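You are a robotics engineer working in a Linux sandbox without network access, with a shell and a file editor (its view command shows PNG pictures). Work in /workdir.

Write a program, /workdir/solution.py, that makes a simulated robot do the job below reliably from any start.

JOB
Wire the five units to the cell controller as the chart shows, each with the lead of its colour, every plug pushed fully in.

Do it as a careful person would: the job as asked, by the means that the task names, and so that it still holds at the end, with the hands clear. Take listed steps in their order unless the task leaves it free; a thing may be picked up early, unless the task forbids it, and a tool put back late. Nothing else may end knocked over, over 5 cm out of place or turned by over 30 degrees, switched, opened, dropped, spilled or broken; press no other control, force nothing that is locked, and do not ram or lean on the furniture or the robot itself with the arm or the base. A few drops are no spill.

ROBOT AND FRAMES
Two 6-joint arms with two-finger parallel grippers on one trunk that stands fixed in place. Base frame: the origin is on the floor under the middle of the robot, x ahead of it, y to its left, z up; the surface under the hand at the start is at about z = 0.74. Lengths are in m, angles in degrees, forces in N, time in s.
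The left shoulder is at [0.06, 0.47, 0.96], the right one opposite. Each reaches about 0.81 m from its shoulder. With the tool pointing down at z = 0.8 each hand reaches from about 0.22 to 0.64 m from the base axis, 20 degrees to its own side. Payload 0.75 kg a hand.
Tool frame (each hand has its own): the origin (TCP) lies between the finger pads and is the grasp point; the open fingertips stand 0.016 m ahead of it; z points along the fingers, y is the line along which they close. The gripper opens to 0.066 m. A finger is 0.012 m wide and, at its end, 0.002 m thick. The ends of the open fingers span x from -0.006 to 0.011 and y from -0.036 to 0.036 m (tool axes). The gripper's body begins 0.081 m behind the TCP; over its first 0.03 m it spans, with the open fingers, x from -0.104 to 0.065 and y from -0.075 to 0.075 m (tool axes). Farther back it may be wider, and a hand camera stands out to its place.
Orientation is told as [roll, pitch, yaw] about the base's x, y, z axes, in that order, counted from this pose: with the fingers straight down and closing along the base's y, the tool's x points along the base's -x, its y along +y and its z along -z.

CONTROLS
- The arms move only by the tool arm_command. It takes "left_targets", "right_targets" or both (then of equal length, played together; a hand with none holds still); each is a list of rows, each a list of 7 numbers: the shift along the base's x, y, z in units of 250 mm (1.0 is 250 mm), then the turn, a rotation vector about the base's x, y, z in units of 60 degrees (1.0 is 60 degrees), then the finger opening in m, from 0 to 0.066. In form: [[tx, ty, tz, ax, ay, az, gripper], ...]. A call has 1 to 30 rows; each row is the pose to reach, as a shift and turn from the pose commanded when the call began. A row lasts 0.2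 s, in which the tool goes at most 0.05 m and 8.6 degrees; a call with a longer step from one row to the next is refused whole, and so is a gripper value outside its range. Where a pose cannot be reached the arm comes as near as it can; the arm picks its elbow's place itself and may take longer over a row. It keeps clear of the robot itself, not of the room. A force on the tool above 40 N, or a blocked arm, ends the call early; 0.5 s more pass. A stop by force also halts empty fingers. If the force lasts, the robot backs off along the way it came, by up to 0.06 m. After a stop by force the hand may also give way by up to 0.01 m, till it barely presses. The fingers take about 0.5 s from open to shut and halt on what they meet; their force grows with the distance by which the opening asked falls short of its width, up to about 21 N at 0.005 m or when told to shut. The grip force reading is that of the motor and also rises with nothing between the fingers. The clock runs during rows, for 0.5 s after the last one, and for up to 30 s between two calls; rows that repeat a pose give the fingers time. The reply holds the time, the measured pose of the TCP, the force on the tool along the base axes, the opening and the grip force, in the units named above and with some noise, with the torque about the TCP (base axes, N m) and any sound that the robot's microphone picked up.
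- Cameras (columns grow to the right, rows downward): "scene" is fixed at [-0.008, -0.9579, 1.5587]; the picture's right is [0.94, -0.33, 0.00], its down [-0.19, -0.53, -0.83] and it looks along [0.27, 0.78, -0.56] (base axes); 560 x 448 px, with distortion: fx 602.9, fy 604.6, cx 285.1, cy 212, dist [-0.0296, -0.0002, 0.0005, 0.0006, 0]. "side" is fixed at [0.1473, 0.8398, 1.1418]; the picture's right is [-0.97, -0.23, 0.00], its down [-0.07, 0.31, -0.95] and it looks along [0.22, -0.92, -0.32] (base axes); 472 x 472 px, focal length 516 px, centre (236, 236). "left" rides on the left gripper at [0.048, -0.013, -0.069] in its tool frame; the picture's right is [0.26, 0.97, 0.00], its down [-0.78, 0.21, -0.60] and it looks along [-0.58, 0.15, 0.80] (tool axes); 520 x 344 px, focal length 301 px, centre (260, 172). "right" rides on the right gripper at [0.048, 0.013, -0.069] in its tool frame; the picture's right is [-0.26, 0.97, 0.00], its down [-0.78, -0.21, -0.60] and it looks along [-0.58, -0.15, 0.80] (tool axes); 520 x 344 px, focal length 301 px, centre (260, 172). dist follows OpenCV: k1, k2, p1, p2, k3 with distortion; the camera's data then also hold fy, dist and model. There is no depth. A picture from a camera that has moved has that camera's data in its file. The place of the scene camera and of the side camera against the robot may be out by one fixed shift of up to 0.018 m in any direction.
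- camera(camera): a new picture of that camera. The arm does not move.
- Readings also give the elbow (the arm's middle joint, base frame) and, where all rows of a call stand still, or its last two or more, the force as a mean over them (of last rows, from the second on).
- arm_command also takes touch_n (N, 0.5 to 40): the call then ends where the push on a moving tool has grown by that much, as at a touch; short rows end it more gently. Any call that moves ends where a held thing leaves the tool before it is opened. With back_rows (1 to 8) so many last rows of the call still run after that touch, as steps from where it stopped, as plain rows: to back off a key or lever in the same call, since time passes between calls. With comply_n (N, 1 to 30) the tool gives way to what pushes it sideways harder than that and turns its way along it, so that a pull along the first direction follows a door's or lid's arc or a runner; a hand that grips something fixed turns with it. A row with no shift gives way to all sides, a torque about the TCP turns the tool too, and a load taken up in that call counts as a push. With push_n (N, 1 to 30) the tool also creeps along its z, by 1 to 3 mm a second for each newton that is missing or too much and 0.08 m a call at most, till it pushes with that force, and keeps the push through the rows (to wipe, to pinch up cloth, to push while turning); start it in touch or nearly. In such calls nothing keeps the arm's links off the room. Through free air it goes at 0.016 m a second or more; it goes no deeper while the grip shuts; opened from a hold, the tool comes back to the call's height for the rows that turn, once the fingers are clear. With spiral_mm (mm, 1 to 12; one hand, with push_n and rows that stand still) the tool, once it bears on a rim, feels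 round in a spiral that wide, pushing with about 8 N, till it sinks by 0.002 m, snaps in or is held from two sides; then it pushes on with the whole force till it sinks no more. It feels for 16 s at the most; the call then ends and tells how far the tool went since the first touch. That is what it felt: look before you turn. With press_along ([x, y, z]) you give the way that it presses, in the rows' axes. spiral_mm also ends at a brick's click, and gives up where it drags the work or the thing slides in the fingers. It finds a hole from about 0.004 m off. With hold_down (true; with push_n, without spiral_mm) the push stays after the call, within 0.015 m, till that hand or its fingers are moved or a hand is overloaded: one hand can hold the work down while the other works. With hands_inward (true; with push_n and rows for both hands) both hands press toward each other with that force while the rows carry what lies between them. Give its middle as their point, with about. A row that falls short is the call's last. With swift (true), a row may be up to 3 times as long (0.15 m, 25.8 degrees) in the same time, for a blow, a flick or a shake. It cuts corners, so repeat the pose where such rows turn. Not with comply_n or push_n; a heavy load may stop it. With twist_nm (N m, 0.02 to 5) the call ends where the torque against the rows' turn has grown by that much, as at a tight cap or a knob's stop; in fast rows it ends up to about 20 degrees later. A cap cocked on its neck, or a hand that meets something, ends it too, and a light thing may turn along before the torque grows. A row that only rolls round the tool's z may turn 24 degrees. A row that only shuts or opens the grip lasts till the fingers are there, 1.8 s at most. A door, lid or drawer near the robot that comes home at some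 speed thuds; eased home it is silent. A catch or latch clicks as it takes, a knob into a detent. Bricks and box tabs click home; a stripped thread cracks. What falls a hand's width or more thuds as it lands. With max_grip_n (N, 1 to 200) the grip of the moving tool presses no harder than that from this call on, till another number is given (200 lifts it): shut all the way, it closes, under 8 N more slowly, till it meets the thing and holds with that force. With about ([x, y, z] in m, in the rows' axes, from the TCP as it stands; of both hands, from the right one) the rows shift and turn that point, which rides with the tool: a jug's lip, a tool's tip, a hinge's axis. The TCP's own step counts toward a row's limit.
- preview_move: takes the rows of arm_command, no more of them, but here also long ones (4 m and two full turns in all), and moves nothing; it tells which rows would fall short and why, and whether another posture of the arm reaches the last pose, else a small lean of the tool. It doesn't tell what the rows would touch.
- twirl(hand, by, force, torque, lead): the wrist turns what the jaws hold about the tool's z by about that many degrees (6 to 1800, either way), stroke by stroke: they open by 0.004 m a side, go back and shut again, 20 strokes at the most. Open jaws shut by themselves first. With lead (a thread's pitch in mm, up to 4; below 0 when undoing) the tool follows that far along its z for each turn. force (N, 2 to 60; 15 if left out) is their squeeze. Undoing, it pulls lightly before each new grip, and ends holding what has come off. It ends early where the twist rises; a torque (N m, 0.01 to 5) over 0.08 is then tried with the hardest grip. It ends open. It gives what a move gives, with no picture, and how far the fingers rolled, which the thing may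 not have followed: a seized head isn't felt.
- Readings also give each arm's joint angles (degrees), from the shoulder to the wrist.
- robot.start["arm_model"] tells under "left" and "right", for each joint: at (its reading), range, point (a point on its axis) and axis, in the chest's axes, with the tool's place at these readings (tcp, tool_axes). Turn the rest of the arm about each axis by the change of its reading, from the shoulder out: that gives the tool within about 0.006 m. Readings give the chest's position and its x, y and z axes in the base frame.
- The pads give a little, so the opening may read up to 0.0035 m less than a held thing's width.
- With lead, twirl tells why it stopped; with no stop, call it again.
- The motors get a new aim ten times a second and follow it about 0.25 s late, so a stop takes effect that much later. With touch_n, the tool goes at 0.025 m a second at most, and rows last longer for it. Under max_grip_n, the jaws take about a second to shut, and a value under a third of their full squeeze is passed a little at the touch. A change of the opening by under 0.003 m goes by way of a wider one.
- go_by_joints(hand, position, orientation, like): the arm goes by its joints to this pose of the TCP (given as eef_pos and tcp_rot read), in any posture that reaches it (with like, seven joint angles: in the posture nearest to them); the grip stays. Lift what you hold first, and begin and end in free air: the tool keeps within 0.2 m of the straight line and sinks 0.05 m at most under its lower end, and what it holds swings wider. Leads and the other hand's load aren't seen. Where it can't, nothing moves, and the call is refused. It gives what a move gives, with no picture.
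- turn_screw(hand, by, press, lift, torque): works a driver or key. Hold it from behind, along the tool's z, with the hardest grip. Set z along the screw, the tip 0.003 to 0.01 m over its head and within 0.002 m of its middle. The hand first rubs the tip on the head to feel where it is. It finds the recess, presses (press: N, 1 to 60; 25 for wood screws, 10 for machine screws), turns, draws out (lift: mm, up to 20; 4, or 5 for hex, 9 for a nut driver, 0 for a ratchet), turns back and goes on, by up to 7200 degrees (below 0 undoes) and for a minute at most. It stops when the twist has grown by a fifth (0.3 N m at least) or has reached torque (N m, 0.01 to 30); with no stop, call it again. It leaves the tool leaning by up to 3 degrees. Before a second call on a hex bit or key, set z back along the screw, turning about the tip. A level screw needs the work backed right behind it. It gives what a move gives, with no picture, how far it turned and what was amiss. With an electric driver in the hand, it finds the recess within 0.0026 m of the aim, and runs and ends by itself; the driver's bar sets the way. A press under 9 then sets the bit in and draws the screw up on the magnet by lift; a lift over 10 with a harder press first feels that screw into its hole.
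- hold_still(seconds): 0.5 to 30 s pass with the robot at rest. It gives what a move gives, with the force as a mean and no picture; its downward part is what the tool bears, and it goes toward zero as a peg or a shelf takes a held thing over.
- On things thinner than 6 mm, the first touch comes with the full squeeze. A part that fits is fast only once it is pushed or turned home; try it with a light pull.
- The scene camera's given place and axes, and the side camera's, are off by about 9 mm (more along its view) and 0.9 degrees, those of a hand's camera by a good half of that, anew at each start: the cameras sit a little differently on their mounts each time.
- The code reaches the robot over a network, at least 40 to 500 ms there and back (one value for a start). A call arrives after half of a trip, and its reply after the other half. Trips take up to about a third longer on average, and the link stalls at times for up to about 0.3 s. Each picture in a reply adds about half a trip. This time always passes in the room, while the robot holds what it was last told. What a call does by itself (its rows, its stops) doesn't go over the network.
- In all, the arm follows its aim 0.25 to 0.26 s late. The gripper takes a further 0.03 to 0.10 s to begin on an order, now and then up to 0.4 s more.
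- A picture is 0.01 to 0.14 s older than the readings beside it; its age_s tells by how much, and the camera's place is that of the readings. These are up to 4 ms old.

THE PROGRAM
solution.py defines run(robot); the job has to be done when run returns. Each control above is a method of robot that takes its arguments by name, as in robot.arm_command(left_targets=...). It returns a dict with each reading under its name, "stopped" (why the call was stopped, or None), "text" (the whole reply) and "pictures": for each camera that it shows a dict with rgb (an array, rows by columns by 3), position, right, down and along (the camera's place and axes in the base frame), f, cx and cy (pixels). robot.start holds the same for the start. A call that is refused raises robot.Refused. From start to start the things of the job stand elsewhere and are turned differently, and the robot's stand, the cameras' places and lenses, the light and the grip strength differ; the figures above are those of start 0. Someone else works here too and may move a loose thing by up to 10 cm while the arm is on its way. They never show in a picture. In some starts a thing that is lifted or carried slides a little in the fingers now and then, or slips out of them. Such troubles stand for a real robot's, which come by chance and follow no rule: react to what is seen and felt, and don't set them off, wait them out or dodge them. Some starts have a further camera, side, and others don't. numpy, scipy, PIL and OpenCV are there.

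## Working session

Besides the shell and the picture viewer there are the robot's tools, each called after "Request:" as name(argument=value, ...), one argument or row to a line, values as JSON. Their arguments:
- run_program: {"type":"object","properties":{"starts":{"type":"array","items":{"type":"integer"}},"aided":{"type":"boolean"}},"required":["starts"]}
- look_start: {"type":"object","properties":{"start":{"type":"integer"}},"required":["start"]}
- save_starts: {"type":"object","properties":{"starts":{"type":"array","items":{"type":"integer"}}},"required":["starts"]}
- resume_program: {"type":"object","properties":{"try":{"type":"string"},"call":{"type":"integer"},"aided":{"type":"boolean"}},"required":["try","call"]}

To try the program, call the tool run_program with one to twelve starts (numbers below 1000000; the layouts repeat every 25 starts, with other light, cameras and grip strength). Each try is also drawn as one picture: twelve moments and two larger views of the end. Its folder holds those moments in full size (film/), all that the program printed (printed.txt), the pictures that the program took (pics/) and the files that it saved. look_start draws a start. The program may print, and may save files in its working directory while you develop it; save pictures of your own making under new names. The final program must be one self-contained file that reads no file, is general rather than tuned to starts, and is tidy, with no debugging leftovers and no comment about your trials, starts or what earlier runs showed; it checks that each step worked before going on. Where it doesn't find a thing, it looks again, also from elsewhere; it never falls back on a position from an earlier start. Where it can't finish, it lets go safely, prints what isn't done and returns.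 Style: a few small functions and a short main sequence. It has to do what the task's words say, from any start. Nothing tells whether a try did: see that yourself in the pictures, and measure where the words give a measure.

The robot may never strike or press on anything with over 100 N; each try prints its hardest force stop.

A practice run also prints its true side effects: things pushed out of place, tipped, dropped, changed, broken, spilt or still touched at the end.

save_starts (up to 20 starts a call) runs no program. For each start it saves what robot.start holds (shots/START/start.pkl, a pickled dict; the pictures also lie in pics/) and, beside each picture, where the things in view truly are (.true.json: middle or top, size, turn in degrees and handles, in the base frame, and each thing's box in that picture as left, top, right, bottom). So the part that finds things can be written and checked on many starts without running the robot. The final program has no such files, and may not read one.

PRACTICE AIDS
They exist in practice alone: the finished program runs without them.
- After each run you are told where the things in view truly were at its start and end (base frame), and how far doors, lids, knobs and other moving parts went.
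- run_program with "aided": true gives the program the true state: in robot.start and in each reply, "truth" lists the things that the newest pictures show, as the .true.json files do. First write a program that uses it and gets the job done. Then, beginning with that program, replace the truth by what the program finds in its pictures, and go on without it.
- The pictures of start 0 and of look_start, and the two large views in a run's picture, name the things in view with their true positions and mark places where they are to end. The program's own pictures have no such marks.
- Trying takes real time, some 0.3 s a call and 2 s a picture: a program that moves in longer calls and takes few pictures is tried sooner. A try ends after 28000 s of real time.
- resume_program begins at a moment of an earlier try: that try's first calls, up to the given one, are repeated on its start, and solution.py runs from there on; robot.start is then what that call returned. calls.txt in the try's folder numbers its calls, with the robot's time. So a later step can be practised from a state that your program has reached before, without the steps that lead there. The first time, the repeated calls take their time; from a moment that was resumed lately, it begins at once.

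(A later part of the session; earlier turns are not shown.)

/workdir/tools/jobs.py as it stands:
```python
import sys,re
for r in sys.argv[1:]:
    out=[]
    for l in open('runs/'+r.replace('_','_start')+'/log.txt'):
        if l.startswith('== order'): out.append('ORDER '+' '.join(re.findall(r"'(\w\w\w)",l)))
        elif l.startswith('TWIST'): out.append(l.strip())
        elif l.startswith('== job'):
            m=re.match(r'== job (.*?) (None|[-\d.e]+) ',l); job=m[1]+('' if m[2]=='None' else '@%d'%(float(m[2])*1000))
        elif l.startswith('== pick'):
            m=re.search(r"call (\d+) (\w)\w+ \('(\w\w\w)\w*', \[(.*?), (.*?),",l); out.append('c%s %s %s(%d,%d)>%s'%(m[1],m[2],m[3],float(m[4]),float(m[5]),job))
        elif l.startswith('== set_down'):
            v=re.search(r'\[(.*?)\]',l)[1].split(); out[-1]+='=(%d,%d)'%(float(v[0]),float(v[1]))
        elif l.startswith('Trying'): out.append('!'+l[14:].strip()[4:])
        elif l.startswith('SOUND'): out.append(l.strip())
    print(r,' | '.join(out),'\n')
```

Request:
run_program(
  starts=[108,133,101,111,112,117,118,121,123,149],
  aided=true,
)

```text
start 108: the program ran to its end; ended at 347 s after 161 calls; force stops 0; side effects: none; picture: runs/027_start108/film.png
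truly, at the start (base frame, m): blue lead middle [0.312, 0.369, 0.743]; blue plug middle [0.447, 0.351, 0.747], turned -113.0 degrees; blue plug middle [0.42, 0.286, 0.747], turned -113.0 degrees; red lead middle [0.298, 0.202, 0.743]; red plug middle [0.431, 0.232, 0.747], turned -92.0 degrees; red plug middle [0.429, 0.162, 0.747], turned -92.0 degrees; black lead middle [0.374, 0.095, 0.743]; black plug middle [0.517, 0.108, 0.747], turned -120.0 degrees; black plug middle [0.482, 0.047, 0.747], turned -120.0 degrees; yellow lead middle [0.376, -0.086, 0.743]; yellow plug middle [0.489, -0.009, 0.747], turned -70.0 degrees; yellow plug middle [0.513, -0.075, 0.747], turned -71.0 degrees; green lead middle [0.361, -0.205, 0.743]; green plug middle [0.496, -0.184, 0.747], turned -96.0 degrees; green plug middle [0.488, -0.254, 0.747], turned -96.0 degrees
truly, at the end (base frame, m): blue lead middle [0.312, 0.369, 0.743]; blue plug middle [0.447, 0.351, 0.747], turned -113.0 degrees; blue plug middle [0.42, 0.286, 0.747], turned -113.0 degrees; red lead middle [0.298, 0.202, 0.743]; red plug middle [0.431, 0.232, 0.747], turned -92.0 degrees; red plug middle [0.429, 0.162, 0.747], turned -92.0 degrees; black lead middle [0.374, 0.095, 0.743]; black plug middle [0.517, 0.108, 0.747], turned -120.0 degrees; black plug middle [0.482, 0.047, 0.747], turned -120.0 degrees; yellow lead middle [0.322, -0.04, 0.744]; yellow plug middle [0.49, -0.003, 0.748], turned -82.0 degrees; yellow plug middle [0.382, -0.001, 0.748], turned -66.0 degrees; green lead middle [0.337, -0.137, 0.743]; green plug middle [0.432, -0.046, 0.747], turned -96.0 degrees; green plug middle [0.488, -0.253, 0.747], turned -104.0 degrees
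[38] TWIST None 17 ['yellow', 'green']
[73] TWIST 2.0 28 ['yellow', 'green']
[73] MOVES [('IN 2', 'OUT 3', 0.035), ('OUT 3', 'IN 2', 0.035), ('IN 2', 'OUT 3', 0.035)]
[153] LOOSE red(-113 201 -2) red(-116 131 -2) yel(-163 -31 23) yel(-54 -31 10) gre(-56 -283 -12) gre(-113 -76 -4) blu(-125 256 -21) blu(-98 320 -22) bla(-62 16 -29) bla(-27 77 -29)
[161] AFTER [0, 0, 0, np.float64(0.0)]
sim s 347 calls 161 real s 622 cpu 109

start 133: the program ran to its end; ended at 339 s after 160 calls; force stops 0; side effects: none; picture: runs/027_start133/film.png
truly, at the start (base frame, m): blue lead middle [0.312, 0.369, 0.743]; blue plug middle [0.447, 0.351, 0.747], turned -113.0 degrees; blue plug middle [0.42, 0.286, 0.747], turned -113.0 degrees; red lead middle [0.298, 0.202, 0.743]; red plug middle [0.431, 0.232, 0.747], turned -92.0 degrees; red plug middle [0.429, 0.162, 0.747], turned -92.0 degrees; black lead middle [0.374, 0.095, 0.743]; black plug middle [0.517, 0.108, 0.747], turned -120.0 degrees; black plug middle [0.482, 0.047, 0.747], turned -120.0 degrees; yellow lead middle [0.376, -0.086, 0.743]; yellow plug middle [0.489, -0.009, 0.747], turned -70.0 degrees; yellow plug middle [0.513, -0.075, 0.747], turned -71.0 degrees; green lead middle [0.361, -0.205, 0.743]; green plug middle [0.496, -0.184, 0.747], turned -96.0 degrees; green plug middle [0.488, -0.254, 0.747], turned -96.0 degrees; wiring chart middle [0.746, 0.068, 0.873], turned -81.0 degrees
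truly, at the end (base frame, m): blue lead middle [0.312, 0.369, 0.743]; blue plug middle [0.447, 0.351, 0.747], turned -113.0 degrees; blue plug middle [0.42, 0.286, 0.747], turned -113.0 degrees; red lead middle [0.298, 0.202, 0.743]; red plug middle [0.431, 0.232, 0.747], turned -92.0 degrees; red plug middle [0.429, 0.162, 0.747], turned -92.0 degrees; black lead middle [0.374, 0.095, 0.743]; black plug middle [0.517, 0.108, 0.747], turned -120.0 degrees; black plug middle [0.482, 0.047, 0.747], turned -120.0 degrees; yellow lead middle [0.358, -0.033, 0.746]; yellow plug middle [0.493, 0.001, 0.749], turned -89.0 degrees; yellow plug middle [0.48, -0.027, 0.748], turned -91.0 degrees; green lead middle [0.338, -0.136, 0.743]; green plug middle [0.434, -0.047, 0.747], turned -98.0 degrees; green plug middle [0.488, -0.253, 0.747], turned -104.0 degrees
[38] TWIST None 17 ['yellow', 'green']
[73] TWIST 2.0 28 ['yellow', 'green']
[73] MOVES [('IN 2', 'OUT 3', 0.035), ('OUT 3', 'IN 2', 0.035), ('IN 2', 'OUT 3', 0.035)]
[152] LOOSE red(-114 202 -2) red(-116 132 0) yel(-64 -56 0) yel(-51 -28 0) gre(-56 -283 -12) gre(-110 -75 -4) blu(-125 256 -21) blu(-98 321 -21) bla(-62 17 -30) bla(-27 77 -28)
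[160] AFTER [0, 0, 0, np.float64(0.0)]
sim s 338 calls 160 real s 595 cpu 110

start 101: the program ran to its end; ended at 151 s after 77 calls; force stops 0; side effects: none; picture: runs/027_start101/film.png
truly, at the start (base frame, m): blue lead middle [0.27, 0.347, 0.743]; blue plug middle [0.391, 0.408, 0.747], turned -78.0 degrees; blue plug middle [0.406, 0.339, 0.747], turned -78.0 degrees; red lead middle [0.292, 0.141, 0.744]; red plug middle [0.412, 0.207, 0.747], turned -71.0 degrees; red plug middle [0.428, 0.139, 0.747], turned -74.0 degrees; black lead middle [0.27, 0.053, 0.743]; black plug middle [0.406, 0.043, 0.747], turned -104.0 degrees; black plug middle [0.384, -0.023, 0.747], turned -110.0 degrees; yellow lead middle [0.332, 0.003, 0.743]; yellow plug middle [0.467, -0.029, 0.747], turned -116.0 degrees; yellow plug middle [0.432, -0.089, 0.747], turned -118.0 degrees; green lead middle [0.323, -0.169, 0.743]; green plug middle [0.458, -0.187, 0.747], turned -113.0 degrees; green plug middle [0.431, -0.252, 0.747], turned -113.0 degrees; wiring chart middle [0.711, 0.029, 0.873], turned -99.0 degrees
truly, at the end (base frame, m): blue lead middle [0.27, 0.347, 0.743]; blue plug middle [0.391, 0.408, 0.747], turned -78.0 degrees; blue plug middle [0.406, 0.339, 0.747], turned -78.0 degrees; red lead middle [0.292, 0.141, 0.744]; red plug middle [0.412, 0.207, 0.747], turned -71.0 degrees; red plug middle [0.428, 0.139, 0.747], turned -74.0 degrees; black lead middle [0.296, 0.064, 0.744]; black plug middle [0.407, 0.044, 0.747], turned -105.0 degrees; black plug middle [0.435, 0.015, 0.747], turned -119.0 degrees; yellow lead middle [0.332, 0.003, 0.743]; yellow plug middle [0.467, -0.029, 0.747], turned -116.0 degrees; yellow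 plug middle [0.432, -0.089, 0.747], turned -118.0 degrees; green lead middle [0.323, -0.169, 0.743]; green plug middle [0.458, -0.187, 0.747], turned -113.0 degrees; green plug middle [0.431, -0.252, 0.747], turned -113.0 degrees
[36] TWIST 1.0 16 ['black', 'yellow']
[38] MOVES [('HORN', 'STOP', 0.035)]
[69] LOOSE red(-83 179 21) red(-66 110 17) yel(-28 -58 -24) yel(-63 -118 -27) gre(-63 -281 -20) gre(-36 -216 -20) blu(-89 309 12) blu(-103 378 13) bla(-60 -14 -30) bla(-88 14 -16)
[77] AFTER [0, np.float64(0.0), 0, 0]
sim s 151 calls 77 real s 319 cpu 65

start 111: the program ran to its end; ended at 174 s after 79 calls; force stops 0; side effects: none; picture: runs/027_start111/film.png
truly, at the start (base frame, m): blue lead middle [0.301, 0.22, 0.743]; blue plug middle [0.436, 0.199, 0.747], turned -114.0 degrees; blue plug middle [0.407, 0.135, 0.747], turned -114.0 degrees; red lead middle [0.379, 0.127, 0.743]; red plug middle [0.515, 0.136, 0.747], turned -101.0 degrees; red plug middle [0.502, 0.067, 0.747], turned -101.0 degrees; black lead middle [0.332, -0.12, 0.743]; black plug middle [0.461, -0.075, 0.747], turned -86.0 degrees; black plug middle [0.466, -0.145, 0.747], turned -86.0 degrees; yellow lead middle [0.379, -0.26, 0.743]; yellow plug middle [0.515, -0.251, 0.747], turned -101.0 degrees; yellow plug middle [0.501, -0.319, 0.747], turned -101.0 degrees; green lead middle [0.309, -0.401, 0.743]; green plug middle [0.436, -0.351, 0.747], turned -84.0 degrees; green plug middle [0.444, -0.421, 0.747], turned -84.0 degrees; wiring chart middle [0.769, -0.096, 0.873], turned -82.0 degrees
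truly, at the end (base frame, m): blue lead middle [0.301, 0.22, 0.743]; blue plug middle [0.436, 0.199, 0.747], turned -114.0 degrees; blue plug middle [0.407, 0.135, 0.747], turned -114.0 degrees; red lead middle [0.323, 0.115, 0.743]; red plug middle [0.38, 0.103, 0.747], turned -126.0 degrees; red plug middle [0.502, 0.067, 0.747], turned -101.0 degrees; black lead middle [0.332, -0.12, 0.743]; black plug middle [0.461, -0.075, 0.747], turned -86.0 degrees; black plug middle [0.466, -0.145, 0.747], turned -86.0 degrees; yellow lead middle [0.379, -0.26, 0.743]; yellow plug middle [0.515, -0.251, 0.747], turned -101.0 degrees; yellow plug middle [0.501, -0.319, 0.747], turned -101.0 degrees; green lead middle [0.309, -0.401, 0.743]; green plug middle [0.436, -0.351, 0.747], turned -84.0 degrees; green plug middle [0.444, -0.421, 0.747], turned -84.0 degrees
[34] TWIST -1.0 15 ['blue', 'red']
[40] MOVES [('SUPPLY', 'DOOR', -0.035)]
[71] LOOSE red(-165 221 -37) red(-43 187 -10) yel(-30 -130 -9) yel(-43 -199 -11) gre(-108 -232 4) gre(-100 -301 3) blu(-109 319 -23) blu(-138 256 -22) bla(-84 44 4) bla(-78 -24 4)
[79] AFTER [np.float64(0.0), 0, 0, 0]
sim s 174 calls 79 real s 343 cpu 69

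start 112: the program ran to its end; ended at 266 s after 125 calls; force stops 0; side effects: none; picture: runs/027_start112/film.png
truly, at the start (base frame, m): blue lead middle [0.338, 0.42, 0.743]; blue plug middle [0.474, 0.421, 0.747], turned -105.0 degrees; blue plug middle [0.456, 0.353, 0.747], turned -105.0 degrees; red lead middle [0.304, 0.102, 0.743]; red plug middle [0.418, 0.177, 0.747], turned -72.0 degrees; red plug middle [0.44, 0.11, 0.747], turned -72.0 degrees; black lead middle [0.326, -0.015, 0.743]; black plug middle [0.447, 0.048, 0.747], turned -77.0 degrees; black plug middle [0.461, -0.019, 0.747], turned -81.0 degrees; yellow lead middle [0.306, -0.106, 0.743]; yellow plug middle [0.441, -0.118, 0.747], turned -107.0 degrees; yellow plug middle [0.418, -0.183, 0.747], turned -110.0 degrees; green lead middle [0.294, -0.26, 0.743]; green plug middle [0.428, -0.287, 0.747], turned -116.0 degrees; green plug middle [0.396, -0.35, 0.747], turned -116.0 degrees
truly, at the end (base frame, m): blue lead middle [0.338, 0.42, 0.743]; blue plug middle [0.474, 0.421, 0.747], turned -105.0 degrees; blue plug middle [0.456, 0.353, 0.747], turned -105.0 degrees; red lead middle [0.304, 0.102, 0.743]; red plug middle [0.418, 0.177, 0.747], turned -72.0 degrees; red plug middle [0.44, 0.11, 0.747], turned -72.0 degrees; black lead middle [0.287, 0.002, 0.744]; black plug middle [0.447, 0.048, 0.747], turned -77.0 degrees; black plug middle [0.373, 0.015, 0.749], turned -79.0 degrees; yellow lead middle [0.269, -0.073, 0.743]; yellow plug middle [0.356, -0.019, 0.747], turned -105.0 degrees; yellow plug middle [0.418, -0.183, 0.747], turned -110.0 degrees; green lead middle [0.294, -0.26, 0.743]; green plug middle [0.428, -0.287, 0.747], turned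 -116.0 degrees; green plug middle [0.396, -0.35, 0.747], turned -116.0 degrees
[38] TWIST 2.0 17 ['black', 'yellow']
[40] MOVES [('HORN', 'STOP', 0.035), ('STOP', 'HORN', 0.035), ('HORN', 'STOP', 0.035)]
[119] LOOSE red(-76 147 20) red(-55 80 20) yel(-76 -213 -18) yel(-138 -48 -14) gre(-67 -317 -25) gre(-98 -380 -27) blu(-38 323 -12) blu(-20 391 -13) bla(-47 18 13) bla(-120 -15 14)
[121] TWIST 1.0 41 ['red', 'black']
[123] TWIST -2.0 42 ['black', 'yellow']
[125] AFTER [np.float64(1.0), np.float64(-2.0), 0]
sim s 265 calls 125 real s 473 cpu 73

start 117: the program ran to its end; ended at 224 s after 123 calls; force stops 0; side effects: none; picture: runs/027_start117/film.png
truly, at the start (base frame, m): blue lead middle [0.358, 0.41, 0.743]; blue plug middle [0.484, 0.459, 0.747], turned -82.0 degrees; blue plug middle [0.493, 0.389, 0.747], turned -85.0 degrees; red lead middle [0.353, 0.329, 0.743]; red plug middle [0.487, 0.296, 0.747], turned -118.0 degrees; red plug middle [0.452, 0.236, 0.747], turned -119.0 degrees; black lead middle [0.377, 0.047, 0.743]; black plug middle [0.499, 0.11, 0.747], turned -78.0 degrees; black plug middle [0.513, 0.041, 0.747], turned -78.0 degrees; yellow lead middle [0.32, 0.014, 0.743]; yellow plug middle [0.455, -0.006, 0.747], turned -107.0 degrees; yellow plug middle [0.427, -0.069, 0.747], turned -115.0 degrees; green lead middle [0.345, -0.112, 0.743]; green plug middle [0.472, -0.16, 0.747], turned -125.0 degrees; green plug middle [0.431, -0.217, 0.747], turned -126.0 degrees; wiring chart middle [0.749, -0.012, 0.873], turned -98.0 degrees
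truly, at the end (base frame, m): blue lead middle [0.336, 0.433, 0.744]; blue plug middle [0.484, 0.459, 0.747], turned -82.0 degrees; blue plug middle [0.423, 0.483, 0.748], turned -68.0 degrees; red lead middle [0.342, 0.362, 0.743]; red plug middle [0.475, 0.407, 0.747], turned -117.0 degrees; red plug middle [0.452, 0.236, 0.747], turned -119.0 degrees; black lead middle [0.377, 0.047, 0.743]; black plug middle [0.499, 0.11, 0.747], turned -78.0 degrees; black plug middle [0.513, 0.041, 0.747], turned -78.0 degrees; yellow lead middle [0.32, 0.014, 0.743]; yellow plug middle [0.455, -0.006, 0.747], turned -107.0 degrees; yellow plug middle [0.427, -0.069, 0.747], turned -115.0 degrees; green lead middle [0.345, -0.112, 0.743]; green plug middle [0.472, -0.16, 0.747], turned -125.0 degrees; green plug middle [0.431, -0.217, 0.747], turned -126.0 degrees
truly, parts that move: brown mailer right inner wall turns from 90 (shut) to 0 (open) degrees: 0 at the start, 0 to 0 on the way, 0 at the end
[32] TWIST 2.0 14 ['blue', 'red']
[38] MOVES [('DOOR', 'SUPPLY', 0.035), ('SUPPLY', 'DOOR', 0.035), ('DOOR', 'SUPPLY', 0.035)]
[115] LOOSE red(-93 155 -28) red(-69 326 -26) yel(-89 -85 -16) yel(-117 -148 -23) gre(-72 -239 -32) gre(-113 -296 -34) blu(-121 404 24) blu(-60 379 9) bla(-31 -38 12) bla(-46 29 11)
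[123] AFTER [np.float64(0.0), 0, np.float64(0.0), 0]
sim s 224 calls 123 real s 444 cpu 77

start 118: the program ran to its end; ended at 344 s after 161 calls; force stops 0; side effects: none; picture: runs/027_start118/film.png
truly, at the start (base frame, m): blue lead middle [0.331, 0.255, 0.743]; blue plug middle [0.439, 0.339, 0.747], turned -70.0 degrees; blue plug middle [0.465, 0.272, 0.747], turned -64.0 degrees; red lead middle [0.33, 0.203, 0.743]; red plug middle [0.465, 0.182, 0.747], turned -114.0 degrees; red plug middle [0.436, 0.118, 0.747], turned -114.0 degrees; black lead middle [0.335, -0.034, 0.743]; black plug middle [0.436, 0.057, 0.747], turned -63.0 degrees; black plug middle [0.468, -0.006, 0.747], turned -61.0 degrees; yellow lead middle [0.272, -0.106, 0.743]; yellow plug middle [0.39, -0.037, 0.747], turned -75.0 degrees; yellow plug middle [0.409, -0.105, 0.747], turned -75.0 degrees; green lead middle [0.311, -0.368, 0.743]; green plug middle [0.422, -0.288, 0.747], turned -69.0 degrees; green plug middle [0.447, -0.354, 0.747], turned -69.0 degrees
truly, at the end (base frame, m): blue lead middle [0.305, 0.229, 0.744]; blue plug middle [0.439, 0.339, 0.747], turned -70.0 degrees; blue plug middle [0.419, 0.182, 0.747], turned -69.0 degrees; red lead middle [0.313, 0.186, 0.744]; red plug middle [0.429, 0.151, 0.749], turned -101.0 degrees; red plug middle [0.434, 0.113, 0.747], turned -119.0 degrees; black lead middle [0.334, -0.034, 0.743]; black plug middle [0.436, 0.057, 0.747], turned -63.0 degrees; black plug middle [0.468, -0.008, 0.747], turned -60.0 degrees; yellow lead middle [0.298, -0.116, 0.744]; yellow plug middle [0.437, -0.058, 0.747], turned -60.0 degrees; yellow plug middle [0.409, -0.105, 0.747], turned -75.0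 degrees; green lead middle [0.311, -0.368, 0.743]; green plug middle [0.422, -0.288, 0.747], turned -69.0 degrees; green plug middle [0.447, -0.354, 0.747], turned -69.0 degrees
[34] TWIST -2.0 15 ['blue', 'red']
[38] TWIST -1.0 17 ['black', 'yellow']
[38] MOVES [('STOP', 'HORN', -0.035), ('SUPPLY', 'DOOR', -0.035), ('DOOR', 'SUPPLY', -0.035), ('SUPPLY', 'DOOR', -0.035)]
[123] Trying again: the red plug could not be gripped
[155] LOOSE red(-61 82 -29) red(-65 123 -17) yel(-86 -134 17) yel(-58 -87 32) gre(-72 -318 20) gre(-48 -384 18) blu(-56 308 20) blu(-76 151 21) bla(-25 -37 29) bla(-58 27 26)
[161] AFTER [np.float64(0.0), 0, np.float64(0.0)]
sim s 344 calls 161 real s 603 cpu 98

start 121: the program ran to its end; ended at 158 s after 75 calls; force stops 0; side effects: none; picture: runs/027_start121/film.png
truly, at the start (base frame, m): blue lead middle [0.344, 0.194, 0.743]; blue plug middle [0.443, 0.288, 0.747], turned -61.0 degrees; blue plug middle [0.476, 0.226, 0.747], turned -61.0 degrees; red lead middle [0.27, 0.022, 0.743]; red plug middle [0.396, 0.059, 0.747], turned -89.0 degrees; red plug middle [0.407, -0.008, 0.747], turned -93.0 degrees; black lead middle [0.366, -0.001, 0.743]; black plug middle [0.502, 0.013, 0.747], turned -99.0 degrees; black plug middle [0.49, -0.056, 0.747], turned -98.0 degrees; yellow lead middle [0.339, -0.199, 0.743]; yellow plug middle [0.459, -0.133, 0.747], turned -76.0 degrees; yellow plug middle [0.476, -0.201, 0.747], turned -76.0 degrees; green lead middle [0.264, -0.234, 0.743]; green plug middle [0.387, -0.291, 0.748], turned -128.0 degrees; green plug middle [0.344, -0.346, 0.747], turned -128.0 degrees
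truly, at the end (base frame, m): blue lead middle [0.344, 0.194, 0.743]; blue plug middle [0.443, 0.288, 0.747], turned -61.0 degrees; blue plug middle [0.476, 0.226, 0.747], turned -61.0 degrees; red lead middle [0.306, 0.052, 0.747]; red plug middle [0.396, 0.059, 0.747], turned -89.0 degrees; red plug middle [0.465, 0.057, 0.749], turned -108.0 degrees; black lead middle [0.366, -0.001, 0.743]; black plug middle [0.502, 0.013, 0.747], turned -99.0 degrees; black plug middle [0.49, -0.056, 0.747], turned -98.0 degrees; yellow lead middle [0.339, -0.199, 0.743]; yellow plug middle [0.459, -0.133, 0.747], turned -76.0 degrees; yellow plug middle [0.476, -0.201, 0.747], turned -76.0 degrees; green lead middle [0.264, -0.234, 0.743]; green plug middle [0.387, -0.291, 0.748], turned -128.0 degrees; green plug middle [0.344, -0.346, 0.747], turned -128.0 degrees
[34] TWIST 1.0 15 ['red', 'black']
[38] MOVES [('24 V', 'OUT 1', 0.035)]
[69] LOOSE red(-148 78 2) red(-79 79 -23) yel(-69 -181 13) yel(-86 -112 16) gre(-157 -270 -36) gre(-201 -325 -38) blu(-102 307 28) blu(-68 245 27) bla(-42 32 -8) bla(-54 -36 -9)
[71] TWIST 1.0 28 ['red', 'black']
[75] AFTER [np.float64(1.0), 0, np.float64(0.0)]
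sim s 157 calls 75 real s 340 cpu 65

start 123: the program ran to its end; ended at 132 s after 71 calls; force stops 0; side effects: none; picture: runs/027_start123/film.png
truly, at the start (base frame, m): blue lead middle [0.314, 0.199, 0.744]; blue plug middle [0.415, 0.292, 0.747], turned -61.0 degrees; blue plug middle [0.445, 0.23, 0.747], turned -64.0 degrees; red lead middle [0.29, 0.118, 0.745]; red plug middle [0.415, 0.166, 0.748], turned -82.0 degrees; red plug middle [0.428, 0.097, 0.747], turned -86.0 degrees; black lead middle [0.361, 0.106, 0.743]; black plug middle [0.497, 0.129, 0.747], turned -96.0 degrees; black plug middle [0.486, 0.06, 0.747], turned -91.0 degrees; yellow lead middle [0.298, -0.175, 0.743]; yellow plug middle [0.428, -0.134, 0.747], turned -87.0 degrees; yellow plug middle [0.431, -0.204, 0.747], turned -87.0 degrees; green lead middle [0.36, -0.274, 0.743]; green plug middle [0.502, -0.257, 0.747], turned -117.0 degrees; green plug middle [0.47, -0.319, 0.747], turned -117.0 degrees; wiring chart middle [0.724, -0.04, 0.873], turned -92.0 degrees
truly, at the end (base frame, m): blue lead middle [0.314, 0.199, 0.744]; blue plug middle [0.415, 0.292, 0.747], turned -61.0 degrees; blue plug middle [0.445, 0.23, 0.747], turned -64.0 degrees; red lead middle [0.317, 0.143, 0.75]; red plug middle [0.415, 0.166, 0.748], turned -83.0 degrees; red plug middle [0.467, 0.163, 0.749], turned -98.0 degrees; black lead middle [0.361, 0.106, 0.743]; black plug middle [0.497, 0.129, 0.747], turned -96.0 degrees; black plug middle [0.486, 0.06, 0.747], turned -91.0 degrees; yellow lead middle [0.298, -0.175, 0.743]; yellow plug middle [0.428, -0.134, 0.747], turned -87.0 degrees; yellow plug middle [0.431, -0.204, 0.747], turned -87.0 degrees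; green lead middle [0.36, -0.274, 0.743]; green plug middle [0.502, -0.257, 0.747], turned -117.0 degrees; green plug middle [0.47, -0.319, 0.747], turned -117.0 degrees
[32] TWIST 1.0 14 ['red', 'black']
[34] MOVES [('24 V', 'OUT 1', 0.035)]
[65] LOOSE red(-77 182 -8) red(-129 185 7) yel(-117 -113 4) yel(-114 -183 3) gre(-75 -299 -27) gre(-42 -236 -25) blu(-129 312 29) blu(-99 249 24) bla(-58 79 0) bla(-47 149 -5)
[71] AFTER [np.float64(0.0), np.float64(0.0), 0]
sim s 132 calls 71 real s 305 cpu 59

start 149: the program ran to its end; ended at 347 s after 190 calls; force stops 0; side effects: none; picture: runs/027_start149/film.png
truly, at the start (base frame, m): blue lead middle [0.268, 0.22, 0.743]; blue plug middle [0.346, 0.33, 0.748], turned -44.0 degrees; blue plug middle [0.392, 0.277, 0.747], turned -52.0 degrees; red lead middle [0.309, 0.235, 0.743]; red plug middle [0.443, 0.211, 0.747], turned -116.0 degrees; red plug middle [0.413, 0.147, 0.747], turned -113.0 degrees; black lead middle [0.369, -0.017, 0.743]; black plug middle [0.492, 0.039, 0.747], turned -85.0 degrees; black plug middle [0.504, -0.031, 0.747], turned -81.0 degrees; yellow lead middle [0.316, -0.042, 0.744]; yellow plug middle [0.447, -0.08, 0.747], turned -120.0 degrees; yellow plug middle [0.411, -0.14, 0.747], turned -119.0 degrees; green lead middle [0.385, -0.17, 0.743]; green plug middle [0.517, -0.201, 0.747], turned -119.0 degrees; green plug middle [0.485, -0.264, 0.747], turned -119.0 degrees
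truly, at the end (base frame, m): blue lead middle [0.262, 0.211, 0.743]; blue plug middle [0.345, 0.329, 0.747], turned -45.0 degrees; blue plug middle [0.407, 0.181, 0.747], turned -116.0 degrees; red lead middle [0.291, 0.192, 0.744]; red plug middle [0.424, 0.123, 0.747], turned -117.0 degrees; red plug middle [0.357, 0.091, 0.747], turned -122.0 degrees; black lead middle [0.369, -0.017, 0.743]; black plug middle [0.492, 0.039, 0.747], turned -85.0 degrees; black plug middle [0.504, -0.031, 0.747], turned -81.0 degrees; yellow lead middle [0.329, -0.123, 0.744]; yellow plug middle [0.446, -0.082, 0.747], turned -108.0 degrees; yellow plug middle [0.469, -0.207, 0.747], turned -115.0 degrees; green lead middle [0.35, -0.142, 0.76]; green plug middle [0.385, -0.109, 0.747], turned -82.0 degrees; green plug middle [0.415, -0.206, 0.747], turned -102.0 degrees
[40] TWIST -2.0 18 ['blue', 'red']
[46] TWIST 1.0 21 ['yellow', 'green']
[46] MOVES [('24 V', 'SUPPLY', -0.12000000000000001), ('DOOR', 'SUPPLY', -0.035), ('SUPPLY', 'DOOR', -0.035), ('IN 2', 'OUT 3', 0.035)]
[143] Trying again: another lead was caught with the yellow plug
[182] LOOSE red(-121 92 -28) red(-189 62 -31) yel(-99 -111 -16) yel(-76 -237 -22) gre(-129 -235 -10) gre(-158 -138 -174) blu(-200 299 45) blu(-138 150 -25) bla(-51 8 5) bla(-40 -60 9)
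[190] TWIST 1.0 62 ['yellow', 'green']
[190] AFTER [np.float64(0.0), 0, np.float64(0.0), np.float64(1.0)]
sim s 347 calls 190 real s 712 cpu 120
```

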